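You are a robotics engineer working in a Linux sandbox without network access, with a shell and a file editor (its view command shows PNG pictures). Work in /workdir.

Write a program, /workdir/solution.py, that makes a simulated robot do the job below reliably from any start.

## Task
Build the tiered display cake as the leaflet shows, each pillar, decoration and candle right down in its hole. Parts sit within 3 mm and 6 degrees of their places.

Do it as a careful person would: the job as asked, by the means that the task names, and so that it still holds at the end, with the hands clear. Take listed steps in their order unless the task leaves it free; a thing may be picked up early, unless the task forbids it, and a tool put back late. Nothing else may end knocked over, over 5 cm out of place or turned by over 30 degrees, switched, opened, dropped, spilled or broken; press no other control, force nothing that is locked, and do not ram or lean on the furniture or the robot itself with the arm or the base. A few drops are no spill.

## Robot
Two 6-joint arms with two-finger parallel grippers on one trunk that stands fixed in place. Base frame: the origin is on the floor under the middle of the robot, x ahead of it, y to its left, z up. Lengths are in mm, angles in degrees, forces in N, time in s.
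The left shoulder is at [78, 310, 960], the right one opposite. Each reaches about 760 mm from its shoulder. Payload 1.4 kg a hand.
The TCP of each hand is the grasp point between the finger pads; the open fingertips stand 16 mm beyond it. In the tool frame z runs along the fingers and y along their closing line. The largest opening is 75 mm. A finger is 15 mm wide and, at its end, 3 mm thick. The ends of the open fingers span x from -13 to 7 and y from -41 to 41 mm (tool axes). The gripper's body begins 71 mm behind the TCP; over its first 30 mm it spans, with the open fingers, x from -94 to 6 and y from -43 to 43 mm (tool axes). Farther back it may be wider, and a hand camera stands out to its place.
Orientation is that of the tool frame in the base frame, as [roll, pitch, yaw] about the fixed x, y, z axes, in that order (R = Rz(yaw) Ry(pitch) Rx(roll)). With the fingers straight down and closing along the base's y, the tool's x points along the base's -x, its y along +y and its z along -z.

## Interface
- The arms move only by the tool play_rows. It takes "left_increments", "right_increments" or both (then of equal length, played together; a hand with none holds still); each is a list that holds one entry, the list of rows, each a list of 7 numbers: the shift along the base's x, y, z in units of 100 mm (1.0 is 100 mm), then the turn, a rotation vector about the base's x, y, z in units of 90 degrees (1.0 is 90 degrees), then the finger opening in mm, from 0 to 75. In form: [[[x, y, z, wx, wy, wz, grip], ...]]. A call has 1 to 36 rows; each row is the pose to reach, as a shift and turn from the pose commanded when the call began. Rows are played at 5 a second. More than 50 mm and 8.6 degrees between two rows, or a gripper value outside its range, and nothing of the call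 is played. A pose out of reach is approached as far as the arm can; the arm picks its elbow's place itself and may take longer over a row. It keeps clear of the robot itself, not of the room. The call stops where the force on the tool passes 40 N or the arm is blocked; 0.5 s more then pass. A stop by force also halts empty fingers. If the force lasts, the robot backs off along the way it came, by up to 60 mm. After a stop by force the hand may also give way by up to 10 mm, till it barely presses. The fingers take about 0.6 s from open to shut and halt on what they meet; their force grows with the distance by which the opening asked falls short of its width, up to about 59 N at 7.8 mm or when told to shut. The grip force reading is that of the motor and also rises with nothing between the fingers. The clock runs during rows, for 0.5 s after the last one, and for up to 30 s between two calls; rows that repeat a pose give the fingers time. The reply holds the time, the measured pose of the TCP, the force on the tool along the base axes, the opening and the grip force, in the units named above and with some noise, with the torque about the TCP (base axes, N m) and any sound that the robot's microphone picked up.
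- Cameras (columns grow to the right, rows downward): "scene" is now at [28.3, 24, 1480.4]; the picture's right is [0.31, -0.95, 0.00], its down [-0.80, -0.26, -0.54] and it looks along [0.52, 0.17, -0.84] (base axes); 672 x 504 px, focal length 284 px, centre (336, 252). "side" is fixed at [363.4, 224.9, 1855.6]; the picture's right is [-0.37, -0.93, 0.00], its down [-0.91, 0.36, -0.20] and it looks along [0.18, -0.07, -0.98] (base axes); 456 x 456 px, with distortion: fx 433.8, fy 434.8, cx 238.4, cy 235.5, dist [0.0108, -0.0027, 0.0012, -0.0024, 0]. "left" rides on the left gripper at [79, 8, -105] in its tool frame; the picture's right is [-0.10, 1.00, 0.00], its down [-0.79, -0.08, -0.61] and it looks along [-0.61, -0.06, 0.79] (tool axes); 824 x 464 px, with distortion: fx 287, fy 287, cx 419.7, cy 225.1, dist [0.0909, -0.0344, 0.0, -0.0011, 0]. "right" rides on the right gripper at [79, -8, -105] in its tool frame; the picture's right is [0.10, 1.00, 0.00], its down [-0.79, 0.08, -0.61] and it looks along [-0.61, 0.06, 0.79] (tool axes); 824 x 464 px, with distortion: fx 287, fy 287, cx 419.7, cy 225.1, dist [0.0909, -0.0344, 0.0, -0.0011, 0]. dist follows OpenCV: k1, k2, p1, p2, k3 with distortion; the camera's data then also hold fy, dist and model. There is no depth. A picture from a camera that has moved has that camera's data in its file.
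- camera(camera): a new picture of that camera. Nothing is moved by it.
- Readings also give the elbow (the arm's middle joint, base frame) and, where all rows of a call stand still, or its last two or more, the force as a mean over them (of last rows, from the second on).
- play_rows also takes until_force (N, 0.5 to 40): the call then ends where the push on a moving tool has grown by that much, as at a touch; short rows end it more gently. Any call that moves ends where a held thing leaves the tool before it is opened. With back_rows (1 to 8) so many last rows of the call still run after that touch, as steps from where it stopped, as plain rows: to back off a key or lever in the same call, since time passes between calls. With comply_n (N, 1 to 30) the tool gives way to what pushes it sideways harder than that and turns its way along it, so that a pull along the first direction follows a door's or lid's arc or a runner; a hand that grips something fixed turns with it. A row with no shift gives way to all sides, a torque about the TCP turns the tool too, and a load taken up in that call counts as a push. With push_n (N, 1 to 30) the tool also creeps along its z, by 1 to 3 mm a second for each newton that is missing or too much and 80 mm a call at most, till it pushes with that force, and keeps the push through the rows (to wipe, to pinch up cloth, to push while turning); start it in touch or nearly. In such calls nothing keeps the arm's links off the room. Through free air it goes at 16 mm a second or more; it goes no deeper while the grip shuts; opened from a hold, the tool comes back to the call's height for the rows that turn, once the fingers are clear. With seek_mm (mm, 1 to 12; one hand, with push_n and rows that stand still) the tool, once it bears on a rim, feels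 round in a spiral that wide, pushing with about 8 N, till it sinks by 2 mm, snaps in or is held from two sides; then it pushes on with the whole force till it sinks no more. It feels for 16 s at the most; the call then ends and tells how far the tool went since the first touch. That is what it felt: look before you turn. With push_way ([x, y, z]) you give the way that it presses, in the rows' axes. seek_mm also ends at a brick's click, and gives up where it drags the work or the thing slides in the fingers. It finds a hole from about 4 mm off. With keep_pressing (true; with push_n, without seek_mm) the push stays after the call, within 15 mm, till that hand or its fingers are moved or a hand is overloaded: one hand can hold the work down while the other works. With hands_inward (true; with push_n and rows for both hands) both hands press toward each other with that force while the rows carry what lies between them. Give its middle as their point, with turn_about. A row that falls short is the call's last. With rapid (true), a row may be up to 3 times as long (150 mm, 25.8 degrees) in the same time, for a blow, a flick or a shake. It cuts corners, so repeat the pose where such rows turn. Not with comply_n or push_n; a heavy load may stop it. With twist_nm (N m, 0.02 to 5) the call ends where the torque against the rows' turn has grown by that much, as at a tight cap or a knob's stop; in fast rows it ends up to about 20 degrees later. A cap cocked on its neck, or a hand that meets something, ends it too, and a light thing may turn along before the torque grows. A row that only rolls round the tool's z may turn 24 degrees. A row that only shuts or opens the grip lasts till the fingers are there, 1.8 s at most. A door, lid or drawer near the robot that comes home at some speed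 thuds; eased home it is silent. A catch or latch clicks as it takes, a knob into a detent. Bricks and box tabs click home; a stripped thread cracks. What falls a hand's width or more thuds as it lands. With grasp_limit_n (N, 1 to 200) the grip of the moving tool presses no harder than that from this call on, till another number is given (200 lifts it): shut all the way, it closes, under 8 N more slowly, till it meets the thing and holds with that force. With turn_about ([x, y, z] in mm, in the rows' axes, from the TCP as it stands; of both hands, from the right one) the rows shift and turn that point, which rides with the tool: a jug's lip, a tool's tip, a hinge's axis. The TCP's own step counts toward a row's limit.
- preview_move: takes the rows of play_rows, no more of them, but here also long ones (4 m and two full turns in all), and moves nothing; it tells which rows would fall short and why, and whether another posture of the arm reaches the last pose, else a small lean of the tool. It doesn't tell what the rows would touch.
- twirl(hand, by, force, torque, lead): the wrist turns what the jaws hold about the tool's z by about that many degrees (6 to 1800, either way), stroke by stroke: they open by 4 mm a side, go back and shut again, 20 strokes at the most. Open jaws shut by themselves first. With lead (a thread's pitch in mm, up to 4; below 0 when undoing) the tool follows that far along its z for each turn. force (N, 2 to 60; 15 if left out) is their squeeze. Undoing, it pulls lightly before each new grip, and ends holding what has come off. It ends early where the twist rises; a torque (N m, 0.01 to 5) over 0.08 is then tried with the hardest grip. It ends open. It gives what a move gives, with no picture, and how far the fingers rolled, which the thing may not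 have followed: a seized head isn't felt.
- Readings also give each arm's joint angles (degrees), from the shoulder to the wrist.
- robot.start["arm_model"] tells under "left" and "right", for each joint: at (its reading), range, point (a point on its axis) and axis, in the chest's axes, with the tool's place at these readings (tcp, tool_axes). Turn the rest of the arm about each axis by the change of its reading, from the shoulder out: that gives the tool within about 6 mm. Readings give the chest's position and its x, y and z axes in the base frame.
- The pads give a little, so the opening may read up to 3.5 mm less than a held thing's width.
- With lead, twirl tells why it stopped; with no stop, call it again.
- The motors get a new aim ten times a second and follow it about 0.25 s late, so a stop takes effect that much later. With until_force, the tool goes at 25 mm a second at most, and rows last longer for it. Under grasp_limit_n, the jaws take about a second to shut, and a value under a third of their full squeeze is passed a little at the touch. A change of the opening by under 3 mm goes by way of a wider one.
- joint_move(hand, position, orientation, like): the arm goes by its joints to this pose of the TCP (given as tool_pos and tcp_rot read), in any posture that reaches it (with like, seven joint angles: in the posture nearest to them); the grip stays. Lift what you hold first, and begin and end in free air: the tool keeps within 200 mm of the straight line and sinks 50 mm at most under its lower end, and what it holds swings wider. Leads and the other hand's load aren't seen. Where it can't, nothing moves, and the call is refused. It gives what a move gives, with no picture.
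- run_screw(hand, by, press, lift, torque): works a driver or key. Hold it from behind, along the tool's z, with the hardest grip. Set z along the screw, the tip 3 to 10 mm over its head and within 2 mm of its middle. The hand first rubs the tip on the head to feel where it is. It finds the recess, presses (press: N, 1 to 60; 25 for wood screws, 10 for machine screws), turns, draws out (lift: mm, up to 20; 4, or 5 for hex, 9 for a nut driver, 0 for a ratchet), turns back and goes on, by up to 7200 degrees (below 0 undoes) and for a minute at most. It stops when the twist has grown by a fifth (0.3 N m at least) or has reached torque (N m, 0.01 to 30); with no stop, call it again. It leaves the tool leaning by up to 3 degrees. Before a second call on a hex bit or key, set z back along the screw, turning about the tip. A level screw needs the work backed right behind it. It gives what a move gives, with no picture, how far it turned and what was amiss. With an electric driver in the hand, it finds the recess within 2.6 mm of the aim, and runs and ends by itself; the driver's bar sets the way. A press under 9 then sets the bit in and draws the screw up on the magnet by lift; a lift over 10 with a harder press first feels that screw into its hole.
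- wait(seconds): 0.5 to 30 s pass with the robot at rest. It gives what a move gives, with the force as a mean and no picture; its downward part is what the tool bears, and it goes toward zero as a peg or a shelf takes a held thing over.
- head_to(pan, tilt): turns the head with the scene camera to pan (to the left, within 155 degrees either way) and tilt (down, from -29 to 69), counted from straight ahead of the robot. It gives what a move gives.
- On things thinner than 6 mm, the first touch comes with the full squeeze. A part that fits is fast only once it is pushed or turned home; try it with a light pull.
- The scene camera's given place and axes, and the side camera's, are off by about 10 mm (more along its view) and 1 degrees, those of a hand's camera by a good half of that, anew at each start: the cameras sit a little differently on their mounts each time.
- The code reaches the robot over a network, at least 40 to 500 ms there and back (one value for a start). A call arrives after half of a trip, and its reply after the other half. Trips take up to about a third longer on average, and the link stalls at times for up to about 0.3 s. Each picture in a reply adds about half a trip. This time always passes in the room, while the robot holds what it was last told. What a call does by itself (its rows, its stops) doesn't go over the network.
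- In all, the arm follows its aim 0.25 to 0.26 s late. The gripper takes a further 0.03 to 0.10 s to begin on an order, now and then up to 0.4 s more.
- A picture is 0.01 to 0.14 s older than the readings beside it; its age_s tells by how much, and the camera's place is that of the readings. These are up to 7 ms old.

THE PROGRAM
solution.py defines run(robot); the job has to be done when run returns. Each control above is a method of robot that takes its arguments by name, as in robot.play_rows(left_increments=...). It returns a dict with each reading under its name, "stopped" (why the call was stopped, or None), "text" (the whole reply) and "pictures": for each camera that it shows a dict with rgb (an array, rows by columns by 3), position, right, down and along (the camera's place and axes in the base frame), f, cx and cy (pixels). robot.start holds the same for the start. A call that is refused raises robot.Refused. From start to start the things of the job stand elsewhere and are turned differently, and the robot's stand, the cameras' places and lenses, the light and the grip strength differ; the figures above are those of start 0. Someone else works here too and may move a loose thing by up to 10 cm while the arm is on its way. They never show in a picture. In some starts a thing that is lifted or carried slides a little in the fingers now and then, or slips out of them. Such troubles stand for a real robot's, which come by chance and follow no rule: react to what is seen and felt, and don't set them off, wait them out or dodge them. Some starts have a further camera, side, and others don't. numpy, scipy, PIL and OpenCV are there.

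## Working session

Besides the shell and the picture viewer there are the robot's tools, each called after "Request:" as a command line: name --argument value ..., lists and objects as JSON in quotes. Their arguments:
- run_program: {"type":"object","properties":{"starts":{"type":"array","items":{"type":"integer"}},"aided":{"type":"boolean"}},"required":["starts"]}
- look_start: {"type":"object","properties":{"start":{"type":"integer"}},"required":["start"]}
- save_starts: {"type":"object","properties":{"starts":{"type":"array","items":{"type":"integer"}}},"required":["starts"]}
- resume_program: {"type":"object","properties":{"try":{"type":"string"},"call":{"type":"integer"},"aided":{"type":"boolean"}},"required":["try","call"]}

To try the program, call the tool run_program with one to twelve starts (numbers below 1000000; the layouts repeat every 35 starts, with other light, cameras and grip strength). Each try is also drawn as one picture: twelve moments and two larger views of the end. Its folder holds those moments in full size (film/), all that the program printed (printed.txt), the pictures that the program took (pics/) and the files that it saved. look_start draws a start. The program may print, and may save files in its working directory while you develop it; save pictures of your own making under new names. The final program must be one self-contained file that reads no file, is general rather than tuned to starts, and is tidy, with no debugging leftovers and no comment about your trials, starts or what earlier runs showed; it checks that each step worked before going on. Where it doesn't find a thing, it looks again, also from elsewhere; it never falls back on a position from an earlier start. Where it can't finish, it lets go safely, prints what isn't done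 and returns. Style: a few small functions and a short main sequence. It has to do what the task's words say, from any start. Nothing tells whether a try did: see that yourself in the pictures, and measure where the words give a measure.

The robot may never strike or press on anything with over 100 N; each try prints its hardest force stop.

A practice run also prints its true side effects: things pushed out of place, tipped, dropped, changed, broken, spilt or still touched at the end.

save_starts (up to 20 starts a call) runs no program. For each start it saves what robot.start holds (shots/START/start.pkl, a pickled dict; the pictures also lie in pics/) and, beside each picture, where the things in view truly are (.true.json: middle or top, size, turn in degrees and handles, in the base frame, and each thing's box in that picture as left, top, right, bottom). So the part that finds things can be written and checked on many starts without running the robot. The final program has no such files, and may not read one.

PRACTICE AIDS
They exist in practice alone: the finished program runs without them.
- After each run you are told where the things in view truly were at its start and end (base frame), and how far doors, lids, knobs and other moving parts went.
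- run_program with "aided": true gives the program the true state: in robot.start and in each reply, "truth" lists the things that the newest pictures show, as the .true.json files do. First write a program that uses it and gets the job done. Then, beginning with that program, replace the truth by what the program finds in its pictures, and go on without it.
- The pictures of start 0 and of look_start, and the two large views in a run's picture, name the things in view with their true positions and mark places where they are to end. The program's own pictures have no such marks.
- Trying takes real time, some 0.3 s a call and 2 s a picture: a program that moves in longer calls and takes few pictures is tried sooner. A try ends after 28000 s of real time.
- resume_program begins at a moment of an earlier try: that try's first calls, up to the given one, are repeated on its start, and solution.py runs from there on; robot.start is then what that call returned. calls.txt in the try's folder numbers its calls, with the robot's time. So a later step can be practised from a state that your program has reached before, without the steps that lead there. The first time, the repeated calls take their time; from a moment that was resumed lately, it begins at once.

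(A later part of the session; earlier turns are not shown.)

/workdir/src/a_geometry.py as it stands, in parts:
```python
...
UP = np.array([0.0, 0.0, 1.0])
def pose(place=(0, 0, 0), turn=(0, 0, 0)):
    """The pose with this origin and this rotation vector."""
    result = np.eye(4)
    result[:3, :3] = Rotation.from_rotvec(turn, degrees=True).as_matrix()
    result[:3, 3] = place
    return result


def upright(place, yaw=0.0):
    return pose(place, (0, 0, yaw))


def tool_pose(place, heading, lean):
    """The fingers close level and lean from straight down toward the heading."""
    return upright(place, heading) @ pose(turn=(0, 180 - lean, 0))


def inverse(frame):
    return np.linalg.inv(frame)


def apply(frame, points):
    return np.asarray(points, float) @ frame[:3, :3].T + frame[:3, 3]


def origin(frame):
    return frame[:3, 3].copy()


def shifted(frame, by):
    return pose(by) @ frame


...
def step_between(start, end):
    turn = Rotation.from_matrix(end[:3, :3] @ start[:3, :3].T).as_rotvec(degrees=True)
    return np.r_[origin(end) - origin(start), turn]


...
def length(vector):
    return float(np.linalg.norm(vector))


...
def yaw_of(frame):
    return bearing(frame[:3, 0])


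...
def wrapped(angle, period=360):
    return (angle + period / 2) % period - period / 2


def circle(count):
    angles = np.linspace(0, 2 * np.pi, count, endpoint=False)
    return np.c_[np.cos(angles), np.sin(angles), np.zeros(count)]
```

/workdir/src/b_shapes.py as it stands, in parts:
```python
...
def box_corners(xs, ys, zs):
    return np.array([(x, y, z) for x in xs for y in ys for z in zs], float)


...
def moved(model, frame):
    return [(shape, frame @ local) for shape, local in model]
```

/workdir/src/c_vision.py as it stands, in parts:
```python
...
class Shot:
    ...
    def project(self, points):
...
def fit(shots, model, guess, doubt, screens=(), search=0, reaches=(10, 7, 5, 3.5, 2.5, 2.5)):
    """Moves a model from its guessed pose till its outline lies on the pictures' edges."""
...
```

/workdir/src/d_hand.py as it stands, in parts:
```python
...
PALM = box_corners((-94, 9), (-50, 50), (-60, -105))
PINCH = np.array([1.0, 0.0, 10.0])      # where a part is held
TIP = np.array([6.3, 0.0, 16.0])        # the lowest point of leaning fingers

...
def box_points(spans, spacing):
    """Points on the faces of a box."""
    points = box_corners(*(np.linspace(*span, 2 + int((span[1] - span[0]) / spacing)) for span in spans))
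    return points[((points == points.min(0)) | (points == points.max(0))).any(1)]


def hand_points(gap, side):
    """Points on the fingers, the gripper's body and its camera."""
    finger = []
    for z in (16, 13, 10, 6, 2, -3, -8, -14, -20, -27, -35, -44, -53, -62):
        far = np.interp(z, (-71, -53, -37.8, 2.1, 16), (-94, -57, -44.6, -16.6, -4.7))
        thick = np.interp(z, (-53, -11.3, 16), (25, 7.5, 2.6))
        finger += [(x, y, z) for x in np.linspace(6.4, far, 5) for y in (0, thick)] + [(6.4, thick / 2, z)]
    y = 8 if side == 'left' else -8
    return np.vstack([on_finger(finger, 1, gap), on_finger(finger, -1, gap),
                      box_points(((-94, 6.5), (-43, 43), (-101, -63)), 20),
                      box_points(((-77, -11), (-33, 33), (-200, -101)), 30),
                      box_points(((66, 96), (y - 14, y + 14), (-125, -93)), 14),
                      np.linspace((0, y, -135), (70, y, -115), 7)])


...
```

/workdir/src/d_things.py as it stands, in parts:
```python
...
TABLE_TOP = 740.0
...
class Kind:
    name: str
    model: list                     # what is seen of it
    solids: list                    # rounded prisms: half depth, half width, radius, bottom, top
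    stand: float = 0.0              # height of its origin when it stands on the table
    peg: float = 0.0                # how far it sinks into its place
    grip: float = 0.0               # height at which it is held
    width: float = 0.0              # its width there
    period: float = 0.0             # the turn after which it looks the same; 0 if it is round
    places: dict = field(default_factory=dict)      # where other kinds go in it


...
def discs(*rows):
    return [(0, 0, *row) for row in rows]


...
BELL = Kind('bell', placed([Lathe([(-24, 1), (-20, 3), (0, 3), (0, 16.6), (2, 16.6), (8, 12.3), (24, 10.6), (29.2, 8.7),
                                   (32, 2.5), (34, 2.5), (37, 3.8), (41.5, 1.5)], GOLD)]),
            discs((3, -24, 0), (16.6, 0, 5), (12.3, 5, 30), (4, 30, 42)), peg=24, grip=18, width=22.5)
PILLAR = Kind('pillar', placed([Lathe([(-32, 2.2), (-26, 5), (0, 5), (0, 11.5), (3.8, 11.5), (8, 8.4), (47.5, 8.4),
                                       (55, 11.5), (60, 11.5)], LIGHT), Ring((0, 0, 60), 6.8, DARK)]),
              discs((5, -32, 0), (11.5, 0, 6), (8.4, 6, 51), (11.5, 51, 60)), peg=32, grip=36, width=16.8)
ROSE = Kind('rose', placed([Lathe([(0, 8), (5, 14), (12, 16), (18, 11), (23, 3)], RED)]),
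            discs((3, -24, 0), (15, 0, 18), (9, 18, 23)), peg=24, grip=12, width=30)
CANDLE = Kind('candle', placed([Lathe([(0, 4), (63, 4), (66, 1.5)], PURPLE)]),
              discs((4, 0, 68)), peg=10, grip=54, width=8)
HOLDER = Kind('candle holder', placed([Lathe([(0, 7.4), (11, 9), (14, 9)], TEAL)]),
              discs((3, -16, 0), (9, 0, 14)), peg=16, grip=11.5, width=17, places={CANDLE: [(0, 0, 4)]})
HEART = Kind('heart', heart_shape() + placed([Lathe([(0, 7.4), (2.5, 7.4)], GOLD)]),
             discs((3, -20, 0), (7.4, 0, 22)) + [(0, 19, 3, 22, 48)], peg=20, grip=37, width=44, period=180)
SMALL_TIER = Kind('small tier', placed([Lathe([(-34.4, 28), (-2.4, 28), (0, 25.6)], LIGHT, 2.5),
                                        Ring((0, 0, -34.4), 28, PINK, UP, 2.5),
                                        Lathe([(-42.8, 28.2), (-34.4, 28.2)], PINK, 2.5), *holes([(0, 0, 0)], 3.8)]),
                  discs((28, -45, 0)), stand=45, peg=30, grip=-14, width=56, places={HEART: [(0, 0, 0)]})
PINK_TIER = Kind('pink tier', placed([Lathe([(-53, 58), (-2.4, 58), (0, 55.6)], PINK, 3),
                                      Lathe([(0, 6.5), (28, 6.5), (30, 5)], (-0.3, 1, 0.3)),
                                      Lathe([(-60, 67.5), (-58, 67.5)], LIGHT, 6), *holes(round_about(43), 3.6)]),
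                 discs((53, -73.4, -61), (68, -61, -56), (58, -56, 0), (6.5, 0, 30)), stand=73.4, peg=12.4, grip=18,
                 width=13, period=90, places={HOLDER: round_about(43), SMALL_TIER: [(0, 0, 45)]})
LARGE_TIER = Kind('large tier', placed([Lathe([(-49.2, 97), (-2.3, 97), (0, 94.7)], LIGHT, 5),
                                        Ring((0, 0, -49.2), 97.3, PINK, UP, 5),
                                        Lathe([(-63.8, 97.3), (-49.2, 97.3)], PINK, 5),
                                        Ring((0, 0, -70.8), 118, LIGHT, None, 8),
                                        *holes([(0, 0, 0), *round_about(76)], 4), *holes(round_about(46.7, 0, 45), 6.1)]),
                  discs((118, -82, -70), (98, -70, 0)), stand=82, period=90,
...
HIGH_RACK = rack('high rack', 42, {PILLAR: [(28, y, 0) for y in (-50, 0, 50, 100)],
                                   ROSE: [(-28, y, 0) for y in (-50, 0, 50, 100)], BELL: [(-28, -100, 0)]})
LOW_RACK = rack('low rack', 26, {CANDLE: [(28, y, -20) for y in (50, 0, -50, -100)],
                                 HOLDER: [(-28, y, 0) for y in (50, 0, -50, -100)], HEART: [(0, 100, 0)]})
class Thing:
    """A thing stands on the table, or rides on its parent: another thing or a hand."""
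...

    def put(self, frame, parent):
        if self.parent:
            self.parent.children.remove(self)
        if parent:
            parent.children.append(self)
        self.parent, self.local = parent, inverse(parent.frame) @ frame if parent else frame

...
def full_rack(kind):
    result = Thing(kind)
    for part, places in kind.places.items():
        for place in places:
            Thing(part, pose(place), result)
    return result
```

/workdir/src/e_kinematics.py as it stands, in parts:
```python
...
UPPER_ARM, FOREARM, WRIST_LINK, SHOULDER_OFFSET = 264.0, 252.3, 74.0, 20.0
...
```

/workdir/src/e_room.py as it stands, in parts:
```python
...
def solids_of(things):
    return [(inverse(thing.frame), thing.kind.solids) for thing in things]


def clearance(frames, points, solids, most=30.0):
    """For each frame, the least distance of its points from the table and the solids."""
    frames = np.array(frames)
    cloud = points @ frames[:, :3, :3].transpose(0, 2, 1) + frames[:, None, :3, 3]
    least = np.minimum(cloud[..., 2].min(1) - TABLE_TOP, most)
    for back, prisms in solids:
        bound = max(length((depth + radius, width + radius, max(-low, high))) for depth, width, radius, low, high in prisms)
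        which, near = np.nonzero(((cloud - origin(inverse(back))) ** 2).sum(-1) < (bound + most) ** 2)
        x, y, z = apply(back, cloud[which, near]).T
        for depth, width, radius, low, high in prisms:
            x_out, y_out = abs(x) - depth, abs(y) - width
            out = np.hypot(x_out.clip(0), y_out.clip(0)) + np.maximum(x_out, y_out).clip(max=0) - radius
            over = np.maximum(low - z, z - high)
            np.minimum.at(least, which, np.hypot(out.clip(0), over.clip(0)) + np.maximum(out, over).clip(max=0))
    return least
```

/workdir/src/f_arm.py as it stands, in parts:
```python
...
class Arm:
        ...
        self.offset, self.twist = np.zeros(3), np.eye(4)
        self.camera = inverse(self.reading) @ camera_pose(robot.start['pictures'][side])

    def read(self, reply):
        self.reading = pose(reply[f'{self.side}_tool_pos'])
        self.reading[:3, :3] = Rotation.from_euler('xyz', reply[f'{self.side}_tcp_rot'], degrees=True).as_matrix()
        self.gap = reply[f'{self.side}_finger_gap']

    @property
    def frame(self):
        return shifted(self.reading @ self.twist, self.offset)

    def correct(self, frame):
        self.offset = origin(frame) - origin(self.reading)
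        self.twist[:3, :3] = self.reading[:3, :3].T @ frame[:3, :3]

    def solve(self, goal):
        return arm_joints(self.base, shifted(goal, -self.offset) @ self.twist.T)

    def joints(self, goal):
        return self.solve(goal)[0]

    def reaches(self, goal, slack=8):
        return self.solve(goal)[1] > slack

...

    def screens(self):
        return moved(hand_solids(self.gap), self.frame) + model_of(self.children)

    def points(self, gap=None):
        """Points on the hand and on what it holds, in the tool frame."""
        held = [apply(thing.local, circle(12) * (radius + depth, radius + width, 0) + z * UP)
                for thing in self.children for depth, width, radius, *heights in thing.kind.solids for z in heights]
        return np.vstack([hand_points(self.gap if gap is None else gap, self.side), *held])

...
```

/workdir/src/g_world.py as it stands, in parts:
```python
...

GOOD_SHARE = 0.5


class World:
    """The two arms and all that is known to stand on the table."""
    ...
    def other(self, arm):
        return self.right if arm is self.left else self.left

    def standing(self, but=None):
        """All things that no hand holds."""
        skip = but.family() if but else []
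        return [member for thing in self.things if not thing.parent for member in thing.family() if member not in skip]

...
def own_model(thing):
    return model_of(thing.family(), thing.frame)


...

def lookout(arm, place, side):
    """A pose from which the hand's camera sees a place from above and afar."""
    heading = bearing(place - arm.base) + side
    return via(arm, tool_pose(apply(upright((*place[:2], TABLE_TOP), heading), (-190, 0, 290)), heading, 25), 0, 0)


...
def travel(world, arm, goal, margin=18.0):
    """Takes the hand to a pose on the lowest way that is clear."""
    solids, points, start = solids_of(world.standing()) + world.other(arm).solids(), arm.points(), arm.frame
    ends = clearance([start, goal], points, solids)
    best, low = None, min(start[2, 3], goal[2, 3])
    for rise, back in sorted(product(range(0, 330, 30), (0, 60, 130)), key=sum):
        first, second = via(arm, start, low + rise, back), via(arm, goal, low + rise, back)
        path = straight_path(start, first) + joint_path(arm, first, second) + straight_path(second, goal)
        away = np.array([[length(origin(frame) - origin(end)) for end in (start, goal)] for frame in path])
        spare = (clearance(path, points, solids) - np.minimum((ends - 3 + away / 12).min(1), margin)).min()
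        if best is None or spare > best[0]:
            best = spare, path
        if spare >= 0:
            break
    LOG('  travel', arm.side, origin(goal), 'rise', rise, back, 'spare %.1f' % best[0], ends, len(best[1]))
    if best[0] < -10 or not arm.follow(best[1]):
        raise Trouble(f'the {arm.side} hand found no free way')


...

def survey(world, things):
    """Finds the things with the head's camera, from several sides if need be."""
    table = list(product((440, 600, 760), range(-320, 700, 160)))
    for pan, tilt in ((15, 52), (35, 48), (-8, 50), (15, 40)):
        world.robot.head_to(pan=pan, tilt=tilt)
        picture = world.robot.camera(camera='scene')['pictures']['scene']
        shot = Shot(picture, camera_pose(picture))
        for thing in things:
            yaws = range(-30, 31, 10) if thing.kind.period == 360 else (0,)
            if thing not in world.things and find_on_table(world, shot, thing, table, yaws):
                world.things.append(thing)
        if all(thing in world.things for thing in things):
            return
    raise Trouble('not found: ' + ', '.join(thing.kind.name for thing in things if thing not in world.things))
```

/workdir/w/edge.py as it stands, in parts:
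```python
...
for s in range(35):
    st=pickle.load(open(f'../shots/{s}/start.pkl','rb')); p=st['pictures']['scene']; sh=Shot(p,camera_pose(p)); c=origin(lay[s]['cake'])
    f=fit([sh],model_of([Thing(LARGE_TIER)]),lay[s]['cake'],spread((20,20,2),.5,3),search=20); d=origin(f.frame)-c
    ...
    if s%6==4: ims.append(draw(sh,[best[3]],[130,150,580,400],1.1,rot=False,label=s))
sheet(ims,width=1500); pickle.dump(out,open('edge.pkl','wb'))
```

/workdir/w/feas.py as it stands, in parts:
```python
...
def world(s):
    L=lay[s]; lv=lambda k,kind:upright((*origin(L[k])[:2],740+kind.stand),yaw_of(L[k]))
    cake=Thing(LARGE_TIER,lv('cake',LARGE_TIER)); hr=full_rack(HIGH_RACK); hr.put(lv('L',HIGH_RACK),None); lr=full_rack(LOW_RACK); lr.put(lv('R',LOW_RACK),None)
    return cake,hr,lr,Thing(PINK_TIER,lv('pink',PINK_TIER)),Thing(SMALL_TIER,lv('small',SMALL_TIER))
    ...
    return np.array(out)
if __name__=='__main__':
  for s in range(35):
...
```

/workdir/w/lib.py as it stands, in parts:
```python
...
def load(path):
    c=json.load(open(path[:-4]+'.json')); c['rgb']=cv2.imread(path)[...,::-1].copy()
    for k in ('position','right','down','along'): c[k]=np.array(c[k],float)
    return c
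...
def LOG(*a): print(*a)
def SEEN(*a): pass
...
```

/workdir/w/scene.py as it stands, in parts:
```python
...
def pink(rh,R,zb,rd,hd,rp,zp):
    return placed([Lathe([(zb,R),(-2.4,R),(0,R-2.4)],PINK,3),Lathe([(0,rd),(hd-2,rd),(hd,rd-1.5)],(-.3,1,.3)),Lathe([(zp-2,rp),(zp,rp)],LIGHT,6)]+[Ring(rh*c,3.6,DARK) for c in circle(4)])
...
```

View /workdir/w/a.png

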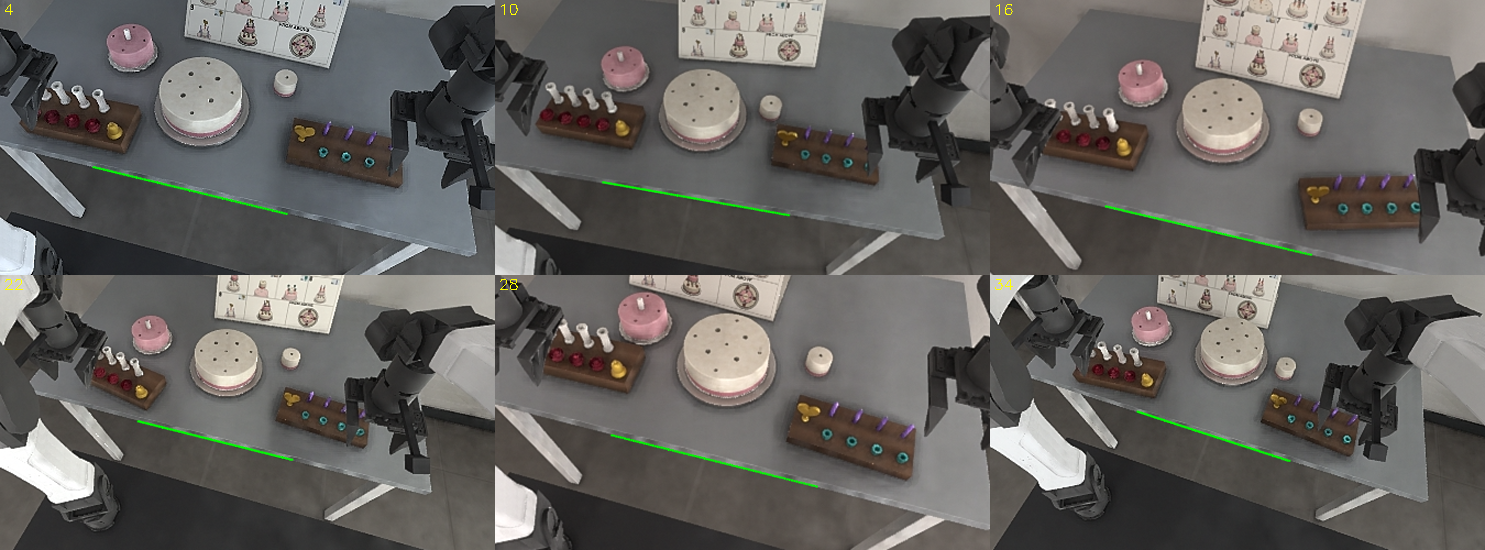

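```bash
cd /workdir; python3 - <<'E'
s=open('src/e_room.py').read()
s=s.replace('''def clearance(frames, points, solids, most=30.0):
    """For each frame, the least distance of its points from the table and the solids."""
    frames = np.array(frames)
    cloud = points @ frames[:, :3, :3].transpose(0, 2, 1) + frames[:, None, :3, 3]
''','''def clouds(frames, points):
    return np.array([apply(frame, points) for frame in frames])


def clearance(cloud, solids, most=30.0):
    """For each set of points, its least distance from the table and the solids."""
''')
s=s.replace('''        which, near = np.nonzero(((cloud - origin(inverse(back))) ** 2).sum(-1) < (bound + most) ** 2)
''','''        middle = origin(inverse(back))
        which, near = np.nonzero(square - 2 * cloud @ middle + middle @ middle < (bound + most) ** 2)
''')
s=s.replace("    least = np.minimum(cloud[..., 2].min(1) - TABLE_TOP, most)\n","    least, square = np.minimum(cloud[..., 2].min(1) - TABLE_TOP, most), (cloud ** 2).sum(-1)\n")
open('src/e_room.py','w').write(s)

s=open('src/e_kinematics.py').read()
s+='''
def link_points(base, joints):
    """Points along the middle of the forearm and the wrist."""
    pitch = np.radians(np.cumsum(joints[1:4]))
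    links = np.c_[np.sin(pitch), np.zeros(3), np.cos(pitch)] * [[UPPER_ARM], [FOREARM], [WRIST_LINK]]
    elbow, end, wrist = apply(upright(base, joints[0]), links.cumsum(0) + (SHOULDER_OFFSET, 0, 0))
    return np.vstack([np.linspace(elbow, end, 6), wrist])

'''
open('src/e_kinematics.py','w').write(s)

s=open('src/d_hand.py').read()
s=s.replace("box_points(((-94, 6.5), (-43, 43), (-101, -63)), 20)","box_points(((-97, 9), (-46, 46), (-101, -61)), 20)")
s=s.replace("box_points(((66, 96), (y - 14, y + 14), (-125, -93)), 14)","box_points(((64, 98), (y - 17, y + 17), (-127, -91)), 14)")
s=s.replace("PINCH = np.array([1.0, 0.0, 10.0])      # where a part is held\n","")
open('src/d_hand.py','w').write(s)

s=open('src/d_things.py').read()
s=s.replace("    width: float = 0.0              # its width there\n","    width: float = 0.0              # its width there\n    pinch: tuple = (-1, 0, 7)       # where that point lies in the tool frame\n")
s=s.replace("peg=24, grip=12, width=30)","peg=24, grip=12, width=30, pinch=(1, 0, 10))")
s=s.replace("peg=16, grip=11.5, width=17, places","peg=16, grip=12, width=17, pinch=(2.5, 0, 11),\n              places")
s=s.replace("peg=10, grip=54, width=8)","peg=10, grip=52, width=8)")
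s=s.replace("grip=-14, width=56,","grip=-13, width=56,")
open('src/d_things.py','w').write(s)

s=open('src/f_arm.py').read()
a=s.index('    def screens(self):')
s=s[:a]+'''    def clouds(self, frames, gap=None):
        """Points on the arm, the hand and what it holds, for each of these tool poses."""
        held = [apply(thing.local, circle(12) * (radius + depth, radius + width, 0) + z * UP)
                for thing in self.children for depth, width, radius, *heights in thing.kind.solids for z in heights]
        hand = np.vstack([hand_points(self.gap if gap is None else gap, self.side), *held])
        skin = 38 * np.vstack([circle(6), -UP])
        links = [(link_points(self.base, self.joints(frame))[:, None] + skin).reshape(-1, 3) for frame in frames]
        return np.concatenate([clouds(frames, hand), links], 1)

    def solids(self, frame=None):
        """The arm, as something for the other one to keep away from."""
        frame = self.frame if frame is None else frame
        links = [(pose(-point), discs((45, -45, 45))) for point in link_points(self.base, self.joints(frame))]
        return links + [(inverse(frame), [(0, 30, 25, -60, 20)]),
                        (inverse(frame @ pose((-40, 0, 0))), [(20, 5, 45, -200, -40)]),
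                        (inverse(frame @ pose((55, 0, 0))), [(25, 0, 28, -140, -85)])]

'''
open('src/f_arm.py','w').write(s)

s=open('src/g_world.py').read()
s=s.replace('''    solids, points, start = solids_of(world.standing()) + world.other(arm).solids(), arm.points(), arm.frame
    ends = clearance([start, goal], points, solids)
''','''    solids, start = solids_of(world.standing()) + world.other(arm).solids(), arm.frame
    ends = clearance(arm.clouds([start, goal]), solids)
''')
s=s.replace("clearance(path, points, solids)","clearance(arm.clouds(path), solids)")
s=s.replace('''        if all(thing in world.things for thing in things):
            return
''','''        if all(thing in world.things for thing in things):
            return shot
''')
s=s.replace('''def survey(''','''def table_edge(shot, cake):
    """How far ahead of the robot the table begins, in front of the cake."""
    ahead, across = cake[0] - np.arange(130.0, 340), cake[1] + np.arange(-250.0, 200, 5)
    colours = shot.colours(shot.project(box_corners(ahead, across, [TABLE_TOP])).reshape(len(ahead), -1, 2))
    return ahead[2 + abs(colours[4:] - colours[:-4]).sum(-1).clip(0, 30).mean(1).argmax()]


def survey(''')
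s=s.replace('''def lookout(''','''def refit(world, shots, thing, doubt, search=0):
    """Fits a part or an upper tier in pictures that agree with the scene; tells whether it is there."""
    model, screens, guess = own_model(thing), world.screens(thing), thing.frame
    found = fit(shots, model, guess, doubt, screens, search, reaches=(6, 4, 3, 2, 2))
    LOG('  refit', thing.kind.name, len(shots), step_between(guess, found.frame), 'share %.2f' % found.share, found.count, 'sd', np.sqrt(np.diag(found.doubt)))
    for shot in shots: SEEN(shot, moved(model, found.frame), screens, thing.kind.name)
    if found.share < PART_SHARE:
        return False
    thing.put(found.frame, thing.parent)
    return True


def lookout(''')
s=s.replace("GOOD_SHARE = 0.5\n","GOOD_SHARE, PART_SHARE = 0.5, 0.4\n")
open('src/g_world.py','w').write(s)
E
cat > src/h_plan.py <<'E'

# ---------------------------------------------------------------- choosing a grasp

LEANS = np.arange(10, 76, 5)
HEADINGS = np.arange(0, 360, 7.5)
HOVER = 5.0         # how far a peg's tip stands over its hole while it is lined up


@dataclass
class Plan:
    arm: Arm
    part: Thing
    grasp: np.ndarray       # the tool in the part's frame
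    parent: Thing
    seat: np.ndarray        # the part in its new parent's frame
    room: float
    score: float


def grasp_on(kind, heading, lean):
    return tool_pose(kind.grip * UP, heading, lean) @ pose(-np.array(kind.pinch))


def wide_open(kind):
    return min(75, kind.width + 20)


def just_open(kind):
    return min(75, kind.width + 7)


def room_table(world, arm, part, frame, gap, lifts):
    """The hand's clearance, and how easy its posture is, for each lean and heading on a part at this pose."""
    solids = solids_of(world.standing(part))
    room, ease = np.full((2, len(LEANS), len(HEADINGS)), -99.0)
    for row, lean in enumerate(LEANS):
        tools = [frame @ grasp_on(part.kind, heading, lean) for heading in HEADINGS]
        fine = [column for column, tool in enumerate(tools)
                if arm.reaches(shifted(tool, lifts[-1] * UP)) and arm.reaches(tool)]
        if fine:
            room[row, fine] = np.min([clearance(arm.clouds([shifted(tools[column], lift * UP) for column in fine], gap), solids)
                                      for lift in lifts], 0)
            for column in fine:
                joints, slack = arm.solve(tools[column])
                ease[row, column] = min(slack, 30) / 20 - abs(joints[4]) / 50 - abs(lean - 42) / 25
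    return room, ease


def allowed_turns(part, parent):
    """Which headings on the part go with which headings on its place."""
    if not part.kind.period:
        return np.ones((len(HEADINGS),) * 2, bool)
    pairs = (HEADINGS[:, None] - HEADINGS) % max(part.kind.period, 180) == 0
    return pairs & (abs(wrapped(HEADINGS, 180)) < 16)[:, None] if part.kind is HEART else pairs


def best_plan(world, arms, parts, parent, place):
    """The arm, part and grasp with the most room, both at the part and at its place."""
    kind, plans = parts[0].kind, []
    for arm in arms:
        lifts = (min(8, kind.peg / 2), kind.peg + HOVER + 3)
        there, ease_there = room_table(world, arm, parts[0], parent.frame @ pose(place), just_open(kind), lifts)
        for part in parts:
            here, ease_here = room_table(world, arm, part, part.frame, wide_open(kind), (4, part.sunk + 8))
            room = np.where(allowed_turns(part, parent), np.minimum(here[:, :, None], there[:, None, :]), -99)
            score = (3 * room.clip(max=6) + room.clip(max=14)
                     + (here.clip(max=14)[:, :, None] + there.clip(max=14)[:, None, :]) / 4
                     + ease_here[:, :, None] + ease_there[:, None, :])
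            lean, first, second = np.unravel_index(score.argmax(), score.shape)
            plans.append(Plan(arm, part, grasp_on(kind, HEADINGS[first], LEANS[lean]), parent,
                              upright(place, HEADINGS[second] - HEADINGS[first]), room[lean, first, second], score.max()))
            plans[-1].note = (LEANS[lean], wrapped(HEADINGS[first]), wrapped(HEADINGS[second]), here[lean, first], there[lean, second])
    return max(plans, key=lambda plan: plan.score)


def working_place(world, cake):
    """Where the cake is within easy reach, wholly on the table and clear of the racks."""
    x = max(world.table_edge + 125, 475)
    places = [np.array([x, y, cake.frame[2, 3]]) for y in cake.frame[1, 3] + np.arange(-120, 121, 10)]
    rim, others = circle(36) * 118 - 40 * UP, solids_of(world.standing(cake))
    def worth(place):
        way = [pose(spot) for spot in np.linspace(origin(cake.frame), place, 6)[1:]]
        room = clearance(clouds(way, rim - 25 * UP) + 0, [], 60)
        return 0
    return places

E
python3 - <<'E'
s=open('/workdir/src/h_plan.py').read()
a=s.index('    rim, others = circle(36)')
s=s[:a]+'''    rim, others = circle(36) * 118 - 60 * UP, solids_of(world.standing(cake))

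    def worth(place):
        way = [pose(spot) for spot in np.linspace(origin(cake.frame), place, 6)[1:]]
        room = clearance(clouds(way, rim), others, 50, floor=0)
        return min(room.min(), 15) * 5 + room[-1] - abs(place[1] - 190) / 8
    return max(places, key=worth)

'''
open('/workdir/src/h_plan.py','w').write(s)
s=open('/workdir/src/e_room.py').read()
s=s.replace("most=30.0):","most=30.0, floor=TABLE_TOP):").replace("min(1) - TABLE_TOP, most)","min(1) - floor, most)")
open('/workdir/src/e_room.py','w').write(s)
s=open('/workdir/src/d_things.py').read()
s=s.replace('''    def put(self, frame, parent):''','''    @property
    def sunk(self):
        """How far it has to be lifted to come free."""
        return max(self.kind.peg, -self.local[2, 3]) if self.parent else 0.0

    def put(self, frame, parent):''')
open('/workdir/src/d_things.py','w').write(s)
E
cd w; cat > feas3.py <<'E'
from lib import *
lay=pickle.load(open('lay.pkl','rb')); edge=pickle.load(open('edge.pkl','rb'))
class Rb: pass
def mkworld(s):
    r=Rb(); r.start=pickle.load(open(f'../shots/{s}/start.pkl','rb')); W=World(r)
    L=lay[s]; lv=lambda k,kind:upright((*origin(L[k])[:2],740+kind.stand),yaw_of(L[k]))
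    cake=Thing(LARGE_TIER,lv('cake',LARGE_TIER)); hr=full_rack(HIGH_RACK); hr.put(lv('L',HIGH_RACK),None); lr=full_rack(LOW_RACK); lr.put(lv('R',LOW_RACK),None)
    W.things=[cake,hr,lr,Thing(PINK_TIER,lv('pink',PINK_TIER)),Thing(SMALL_TIER,lv('small',SMALL_TIER))]; W.table_edge=edge[s][0]; return W
if __name__=='__main__':
  for s in map(int,sys.argv[1:]):
    W=mkworld(s); cake,hr,lr,pink,small=W.things; t0=time.time(); line='%2d'%s
    def do(kind,parent,show=True,only=None):
        global line
        places=sorted(parent.kind.places[kind],key=lambda p:-length(apply(parent.frame,p)-W.left.base))
        for k,p in enumerate(places):
            parts=[t for t in W.standing() if t.kind is kind and t.root is not cake]
            if only is not None and k not in only: parts[0].put(parent.frame@pose(p),parent); continue
            pl=best_plan(W,W.arms,parts,parent,p); pl.part.put(parent.frame@pl.seat,parent)
            line+=' |%s%s %.0f/%.0f l%d'%(kind.name[-6:-3],pl.arm.side[0].upper(),pl.note[3],pl.note[4],pl.note[0])
    do(BELL,cake); wp=working_place(W,cake); line+=' '+str(wp[:2].round()); cake.put(upright(wp,yaw_of(cake.frame)),None)
    do(PILLAR,cake,only=()); do(ROSE,cake,only=(0,)); do(PINK_TIER,cake); do(SMALL_TIER,pink); do(HOLDER,pink)
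    for h in sorted([c for c in pink.children if c.kind is HOLDER],key=lambda h:-length(origin(h.frame)-W.left.base)): do(CANDLE,h)
    do(HEART,small); print(line,'%.0fs'%(time.time()-t0),flush=True)
E
(OMP_NUM_THREADS=1 python3 feas3.py 0 3 9 16 21 27 > f1.txt &  OMP_NUM_THREADS=1 python3 feas3.py 8 13 25 31 32 33 > f2.txt; wait); cat f1.txt f2.txt
```

```text
 0 |bL 10/14 l40 [475. 190.] |rL 9/13 l15 |k tL 30/30 l45 |l tL 23/25 l50 |holL 10/2 l25 |holR 10/9 l55 |holL 10/7 l45 |holL 10/9 l55 |canL 15/14 l40 |canL 24/14 l45 |canL 23/13 l50 |canL 12/12 l65 |heL 29/15 l40 54s
 3 |bL 10/14 l40 [475. 207.] |rL 9/13 l15 |k tL 30/30 l40 |l tR -1/25 l60 |holL 10/7 l15 |holR 10/9 l60 |holL 10/7 l45 |holL 10/8 l45 |canL 15/14 l40 |canL 24/14 l40 |canL 24/13 l45 |canL 23/13 l50 |heL 29/15 l40 73s
 9 |bL 10/14 l40 [475. 164.] |rL 9/13 l15 |k tL 30/30 l40 |l tR 18/25 l50 |holL 9/4 l20 |holR 10/9 l50 |holL 10/7 l45 |holL 10/8 l45 |canL 15/14 l40 |canL 24/14 l40 |canR 21/13 l60 |canL 23/13 l50 |heL 29/15 l40 58s
16 |bL 10/14 l40 [494. 177.] |rL 9/11 l20 |k tL 30/30 l55 |l tR 11/25 l55 |holL 9/-0 l30 |holR 10/9 l55 |holL 10/6 l60 |holR 10/6 l60 |canL 15/14 l40 |canL 20/14 l50 |canR 14/13 l65 |canL 11/13 l55 |heL 29/15 l40 66s
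21 |bL 10/14 l40 [475. 139.] |rL 9/13 l15 |k tL 30/30 l40 |l tL 23/25 l50 |holL 9/-0 l30 |holR 10/9 l55 |holL 10/8 l45 |holL 10/9 l50 |canL 18/14 l40 |canL 23/14 l50 |canR 25/13 l60 |canR 25/13 l55 |heL 29/15 l40 57s
27 |bL 10/14 l40 [475. 156.] |rL 9/13 l15 |k tL 30/30 l40 |l tR 11/25 l55 |holL 9/4 l20 |holR 10/9 l55 |holL 10/8 l45 |holL 10/8 l45 |canL 15/14 l40 |canL 24/14 l45 |canL 23/13 l50 |canR 25/12 l55 |heL 29/15 l40 63s
 8 |bL 10/14 l40 [475. 232.] |rL 9/13 l15 |k tL 30/30 l40 |l tL 23/25 l50 |holL 10/7 l15 |holR 10/7 l60 |holL 10/7 l45 |holL 10/8 l45 |canL 18/14 l40 |canL 24/14 l40 |canL 24/12 l45 |canL 24/14 l45 |heL 29/16 l40 62s
13 |bL 10/14 l40 [475. 191.] |rL 9/13 l15 |k tL 30/30 l40 |l tL 23/25 l50 |holL 9/-0 l30 |holR 10/9 l55 |holL 10/6 l60 |holL 10/9 l50 |canL 15/14 l40 |canL 23/14 l50 |canR 14/13 l65 |canL 15/13 l55 |heL 29/15 l40 68s
25 |bL 10/14 l40 [475. 191.] |rL 9/13 l15 |k tL 30/30 l40 |l tL 14/25 l50 |holL 9/4 l20 |holR 10/9 l55 |holL 10/6 l60 |holL 10/8 l45 |canL 15/14 l40 |canL 24/14 l40 |canL 23/13 l50 |canL 15/13 l55 |heL 29/22 l40 58s
31 |bL 10/14 l40 [475. 156.] |rL 9/13 l15 |k tL 30/30 l40 |l tR 15/25 l50 |holL 10/2 l25 |holR 10/9 l50 |holL 10/7 l50 |holL 10/9 l60 |canL 18/14 l40 |canL 24/14 l45 |canR 25/13 l60 |canR 25/11 l55 |heL 29/15 l40 65s
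32 |bL 10/14 l40 [485. 190.] |rL 9/13 l15 |k tL 30/30 l50 |l tR 11/25 l55 |holL 9/4 l20 |holR 10/7 l60 |holL 10/8 l45 |holL 10/8 l45 |canL 17/14 l40 |canL 24/14 l40 |canL 14/13 l45 |canR 25/12 l60 |heL 29/16 l40 61s
33 |bL 10/14 l40 [495. 156.] |rL 9/11 l20 |k tL 30/30 l40 |l tR 11/25 l55 |holL 10/2 l25 |holR 10/9 l60 |holL 10/8 l45 |holL 10/8 l45 |canL 18/14 l40 |canL 24/14 l45 |canL 15/13 l55 |canR 25/12 l55 |heL 29/15 l40 62s
```

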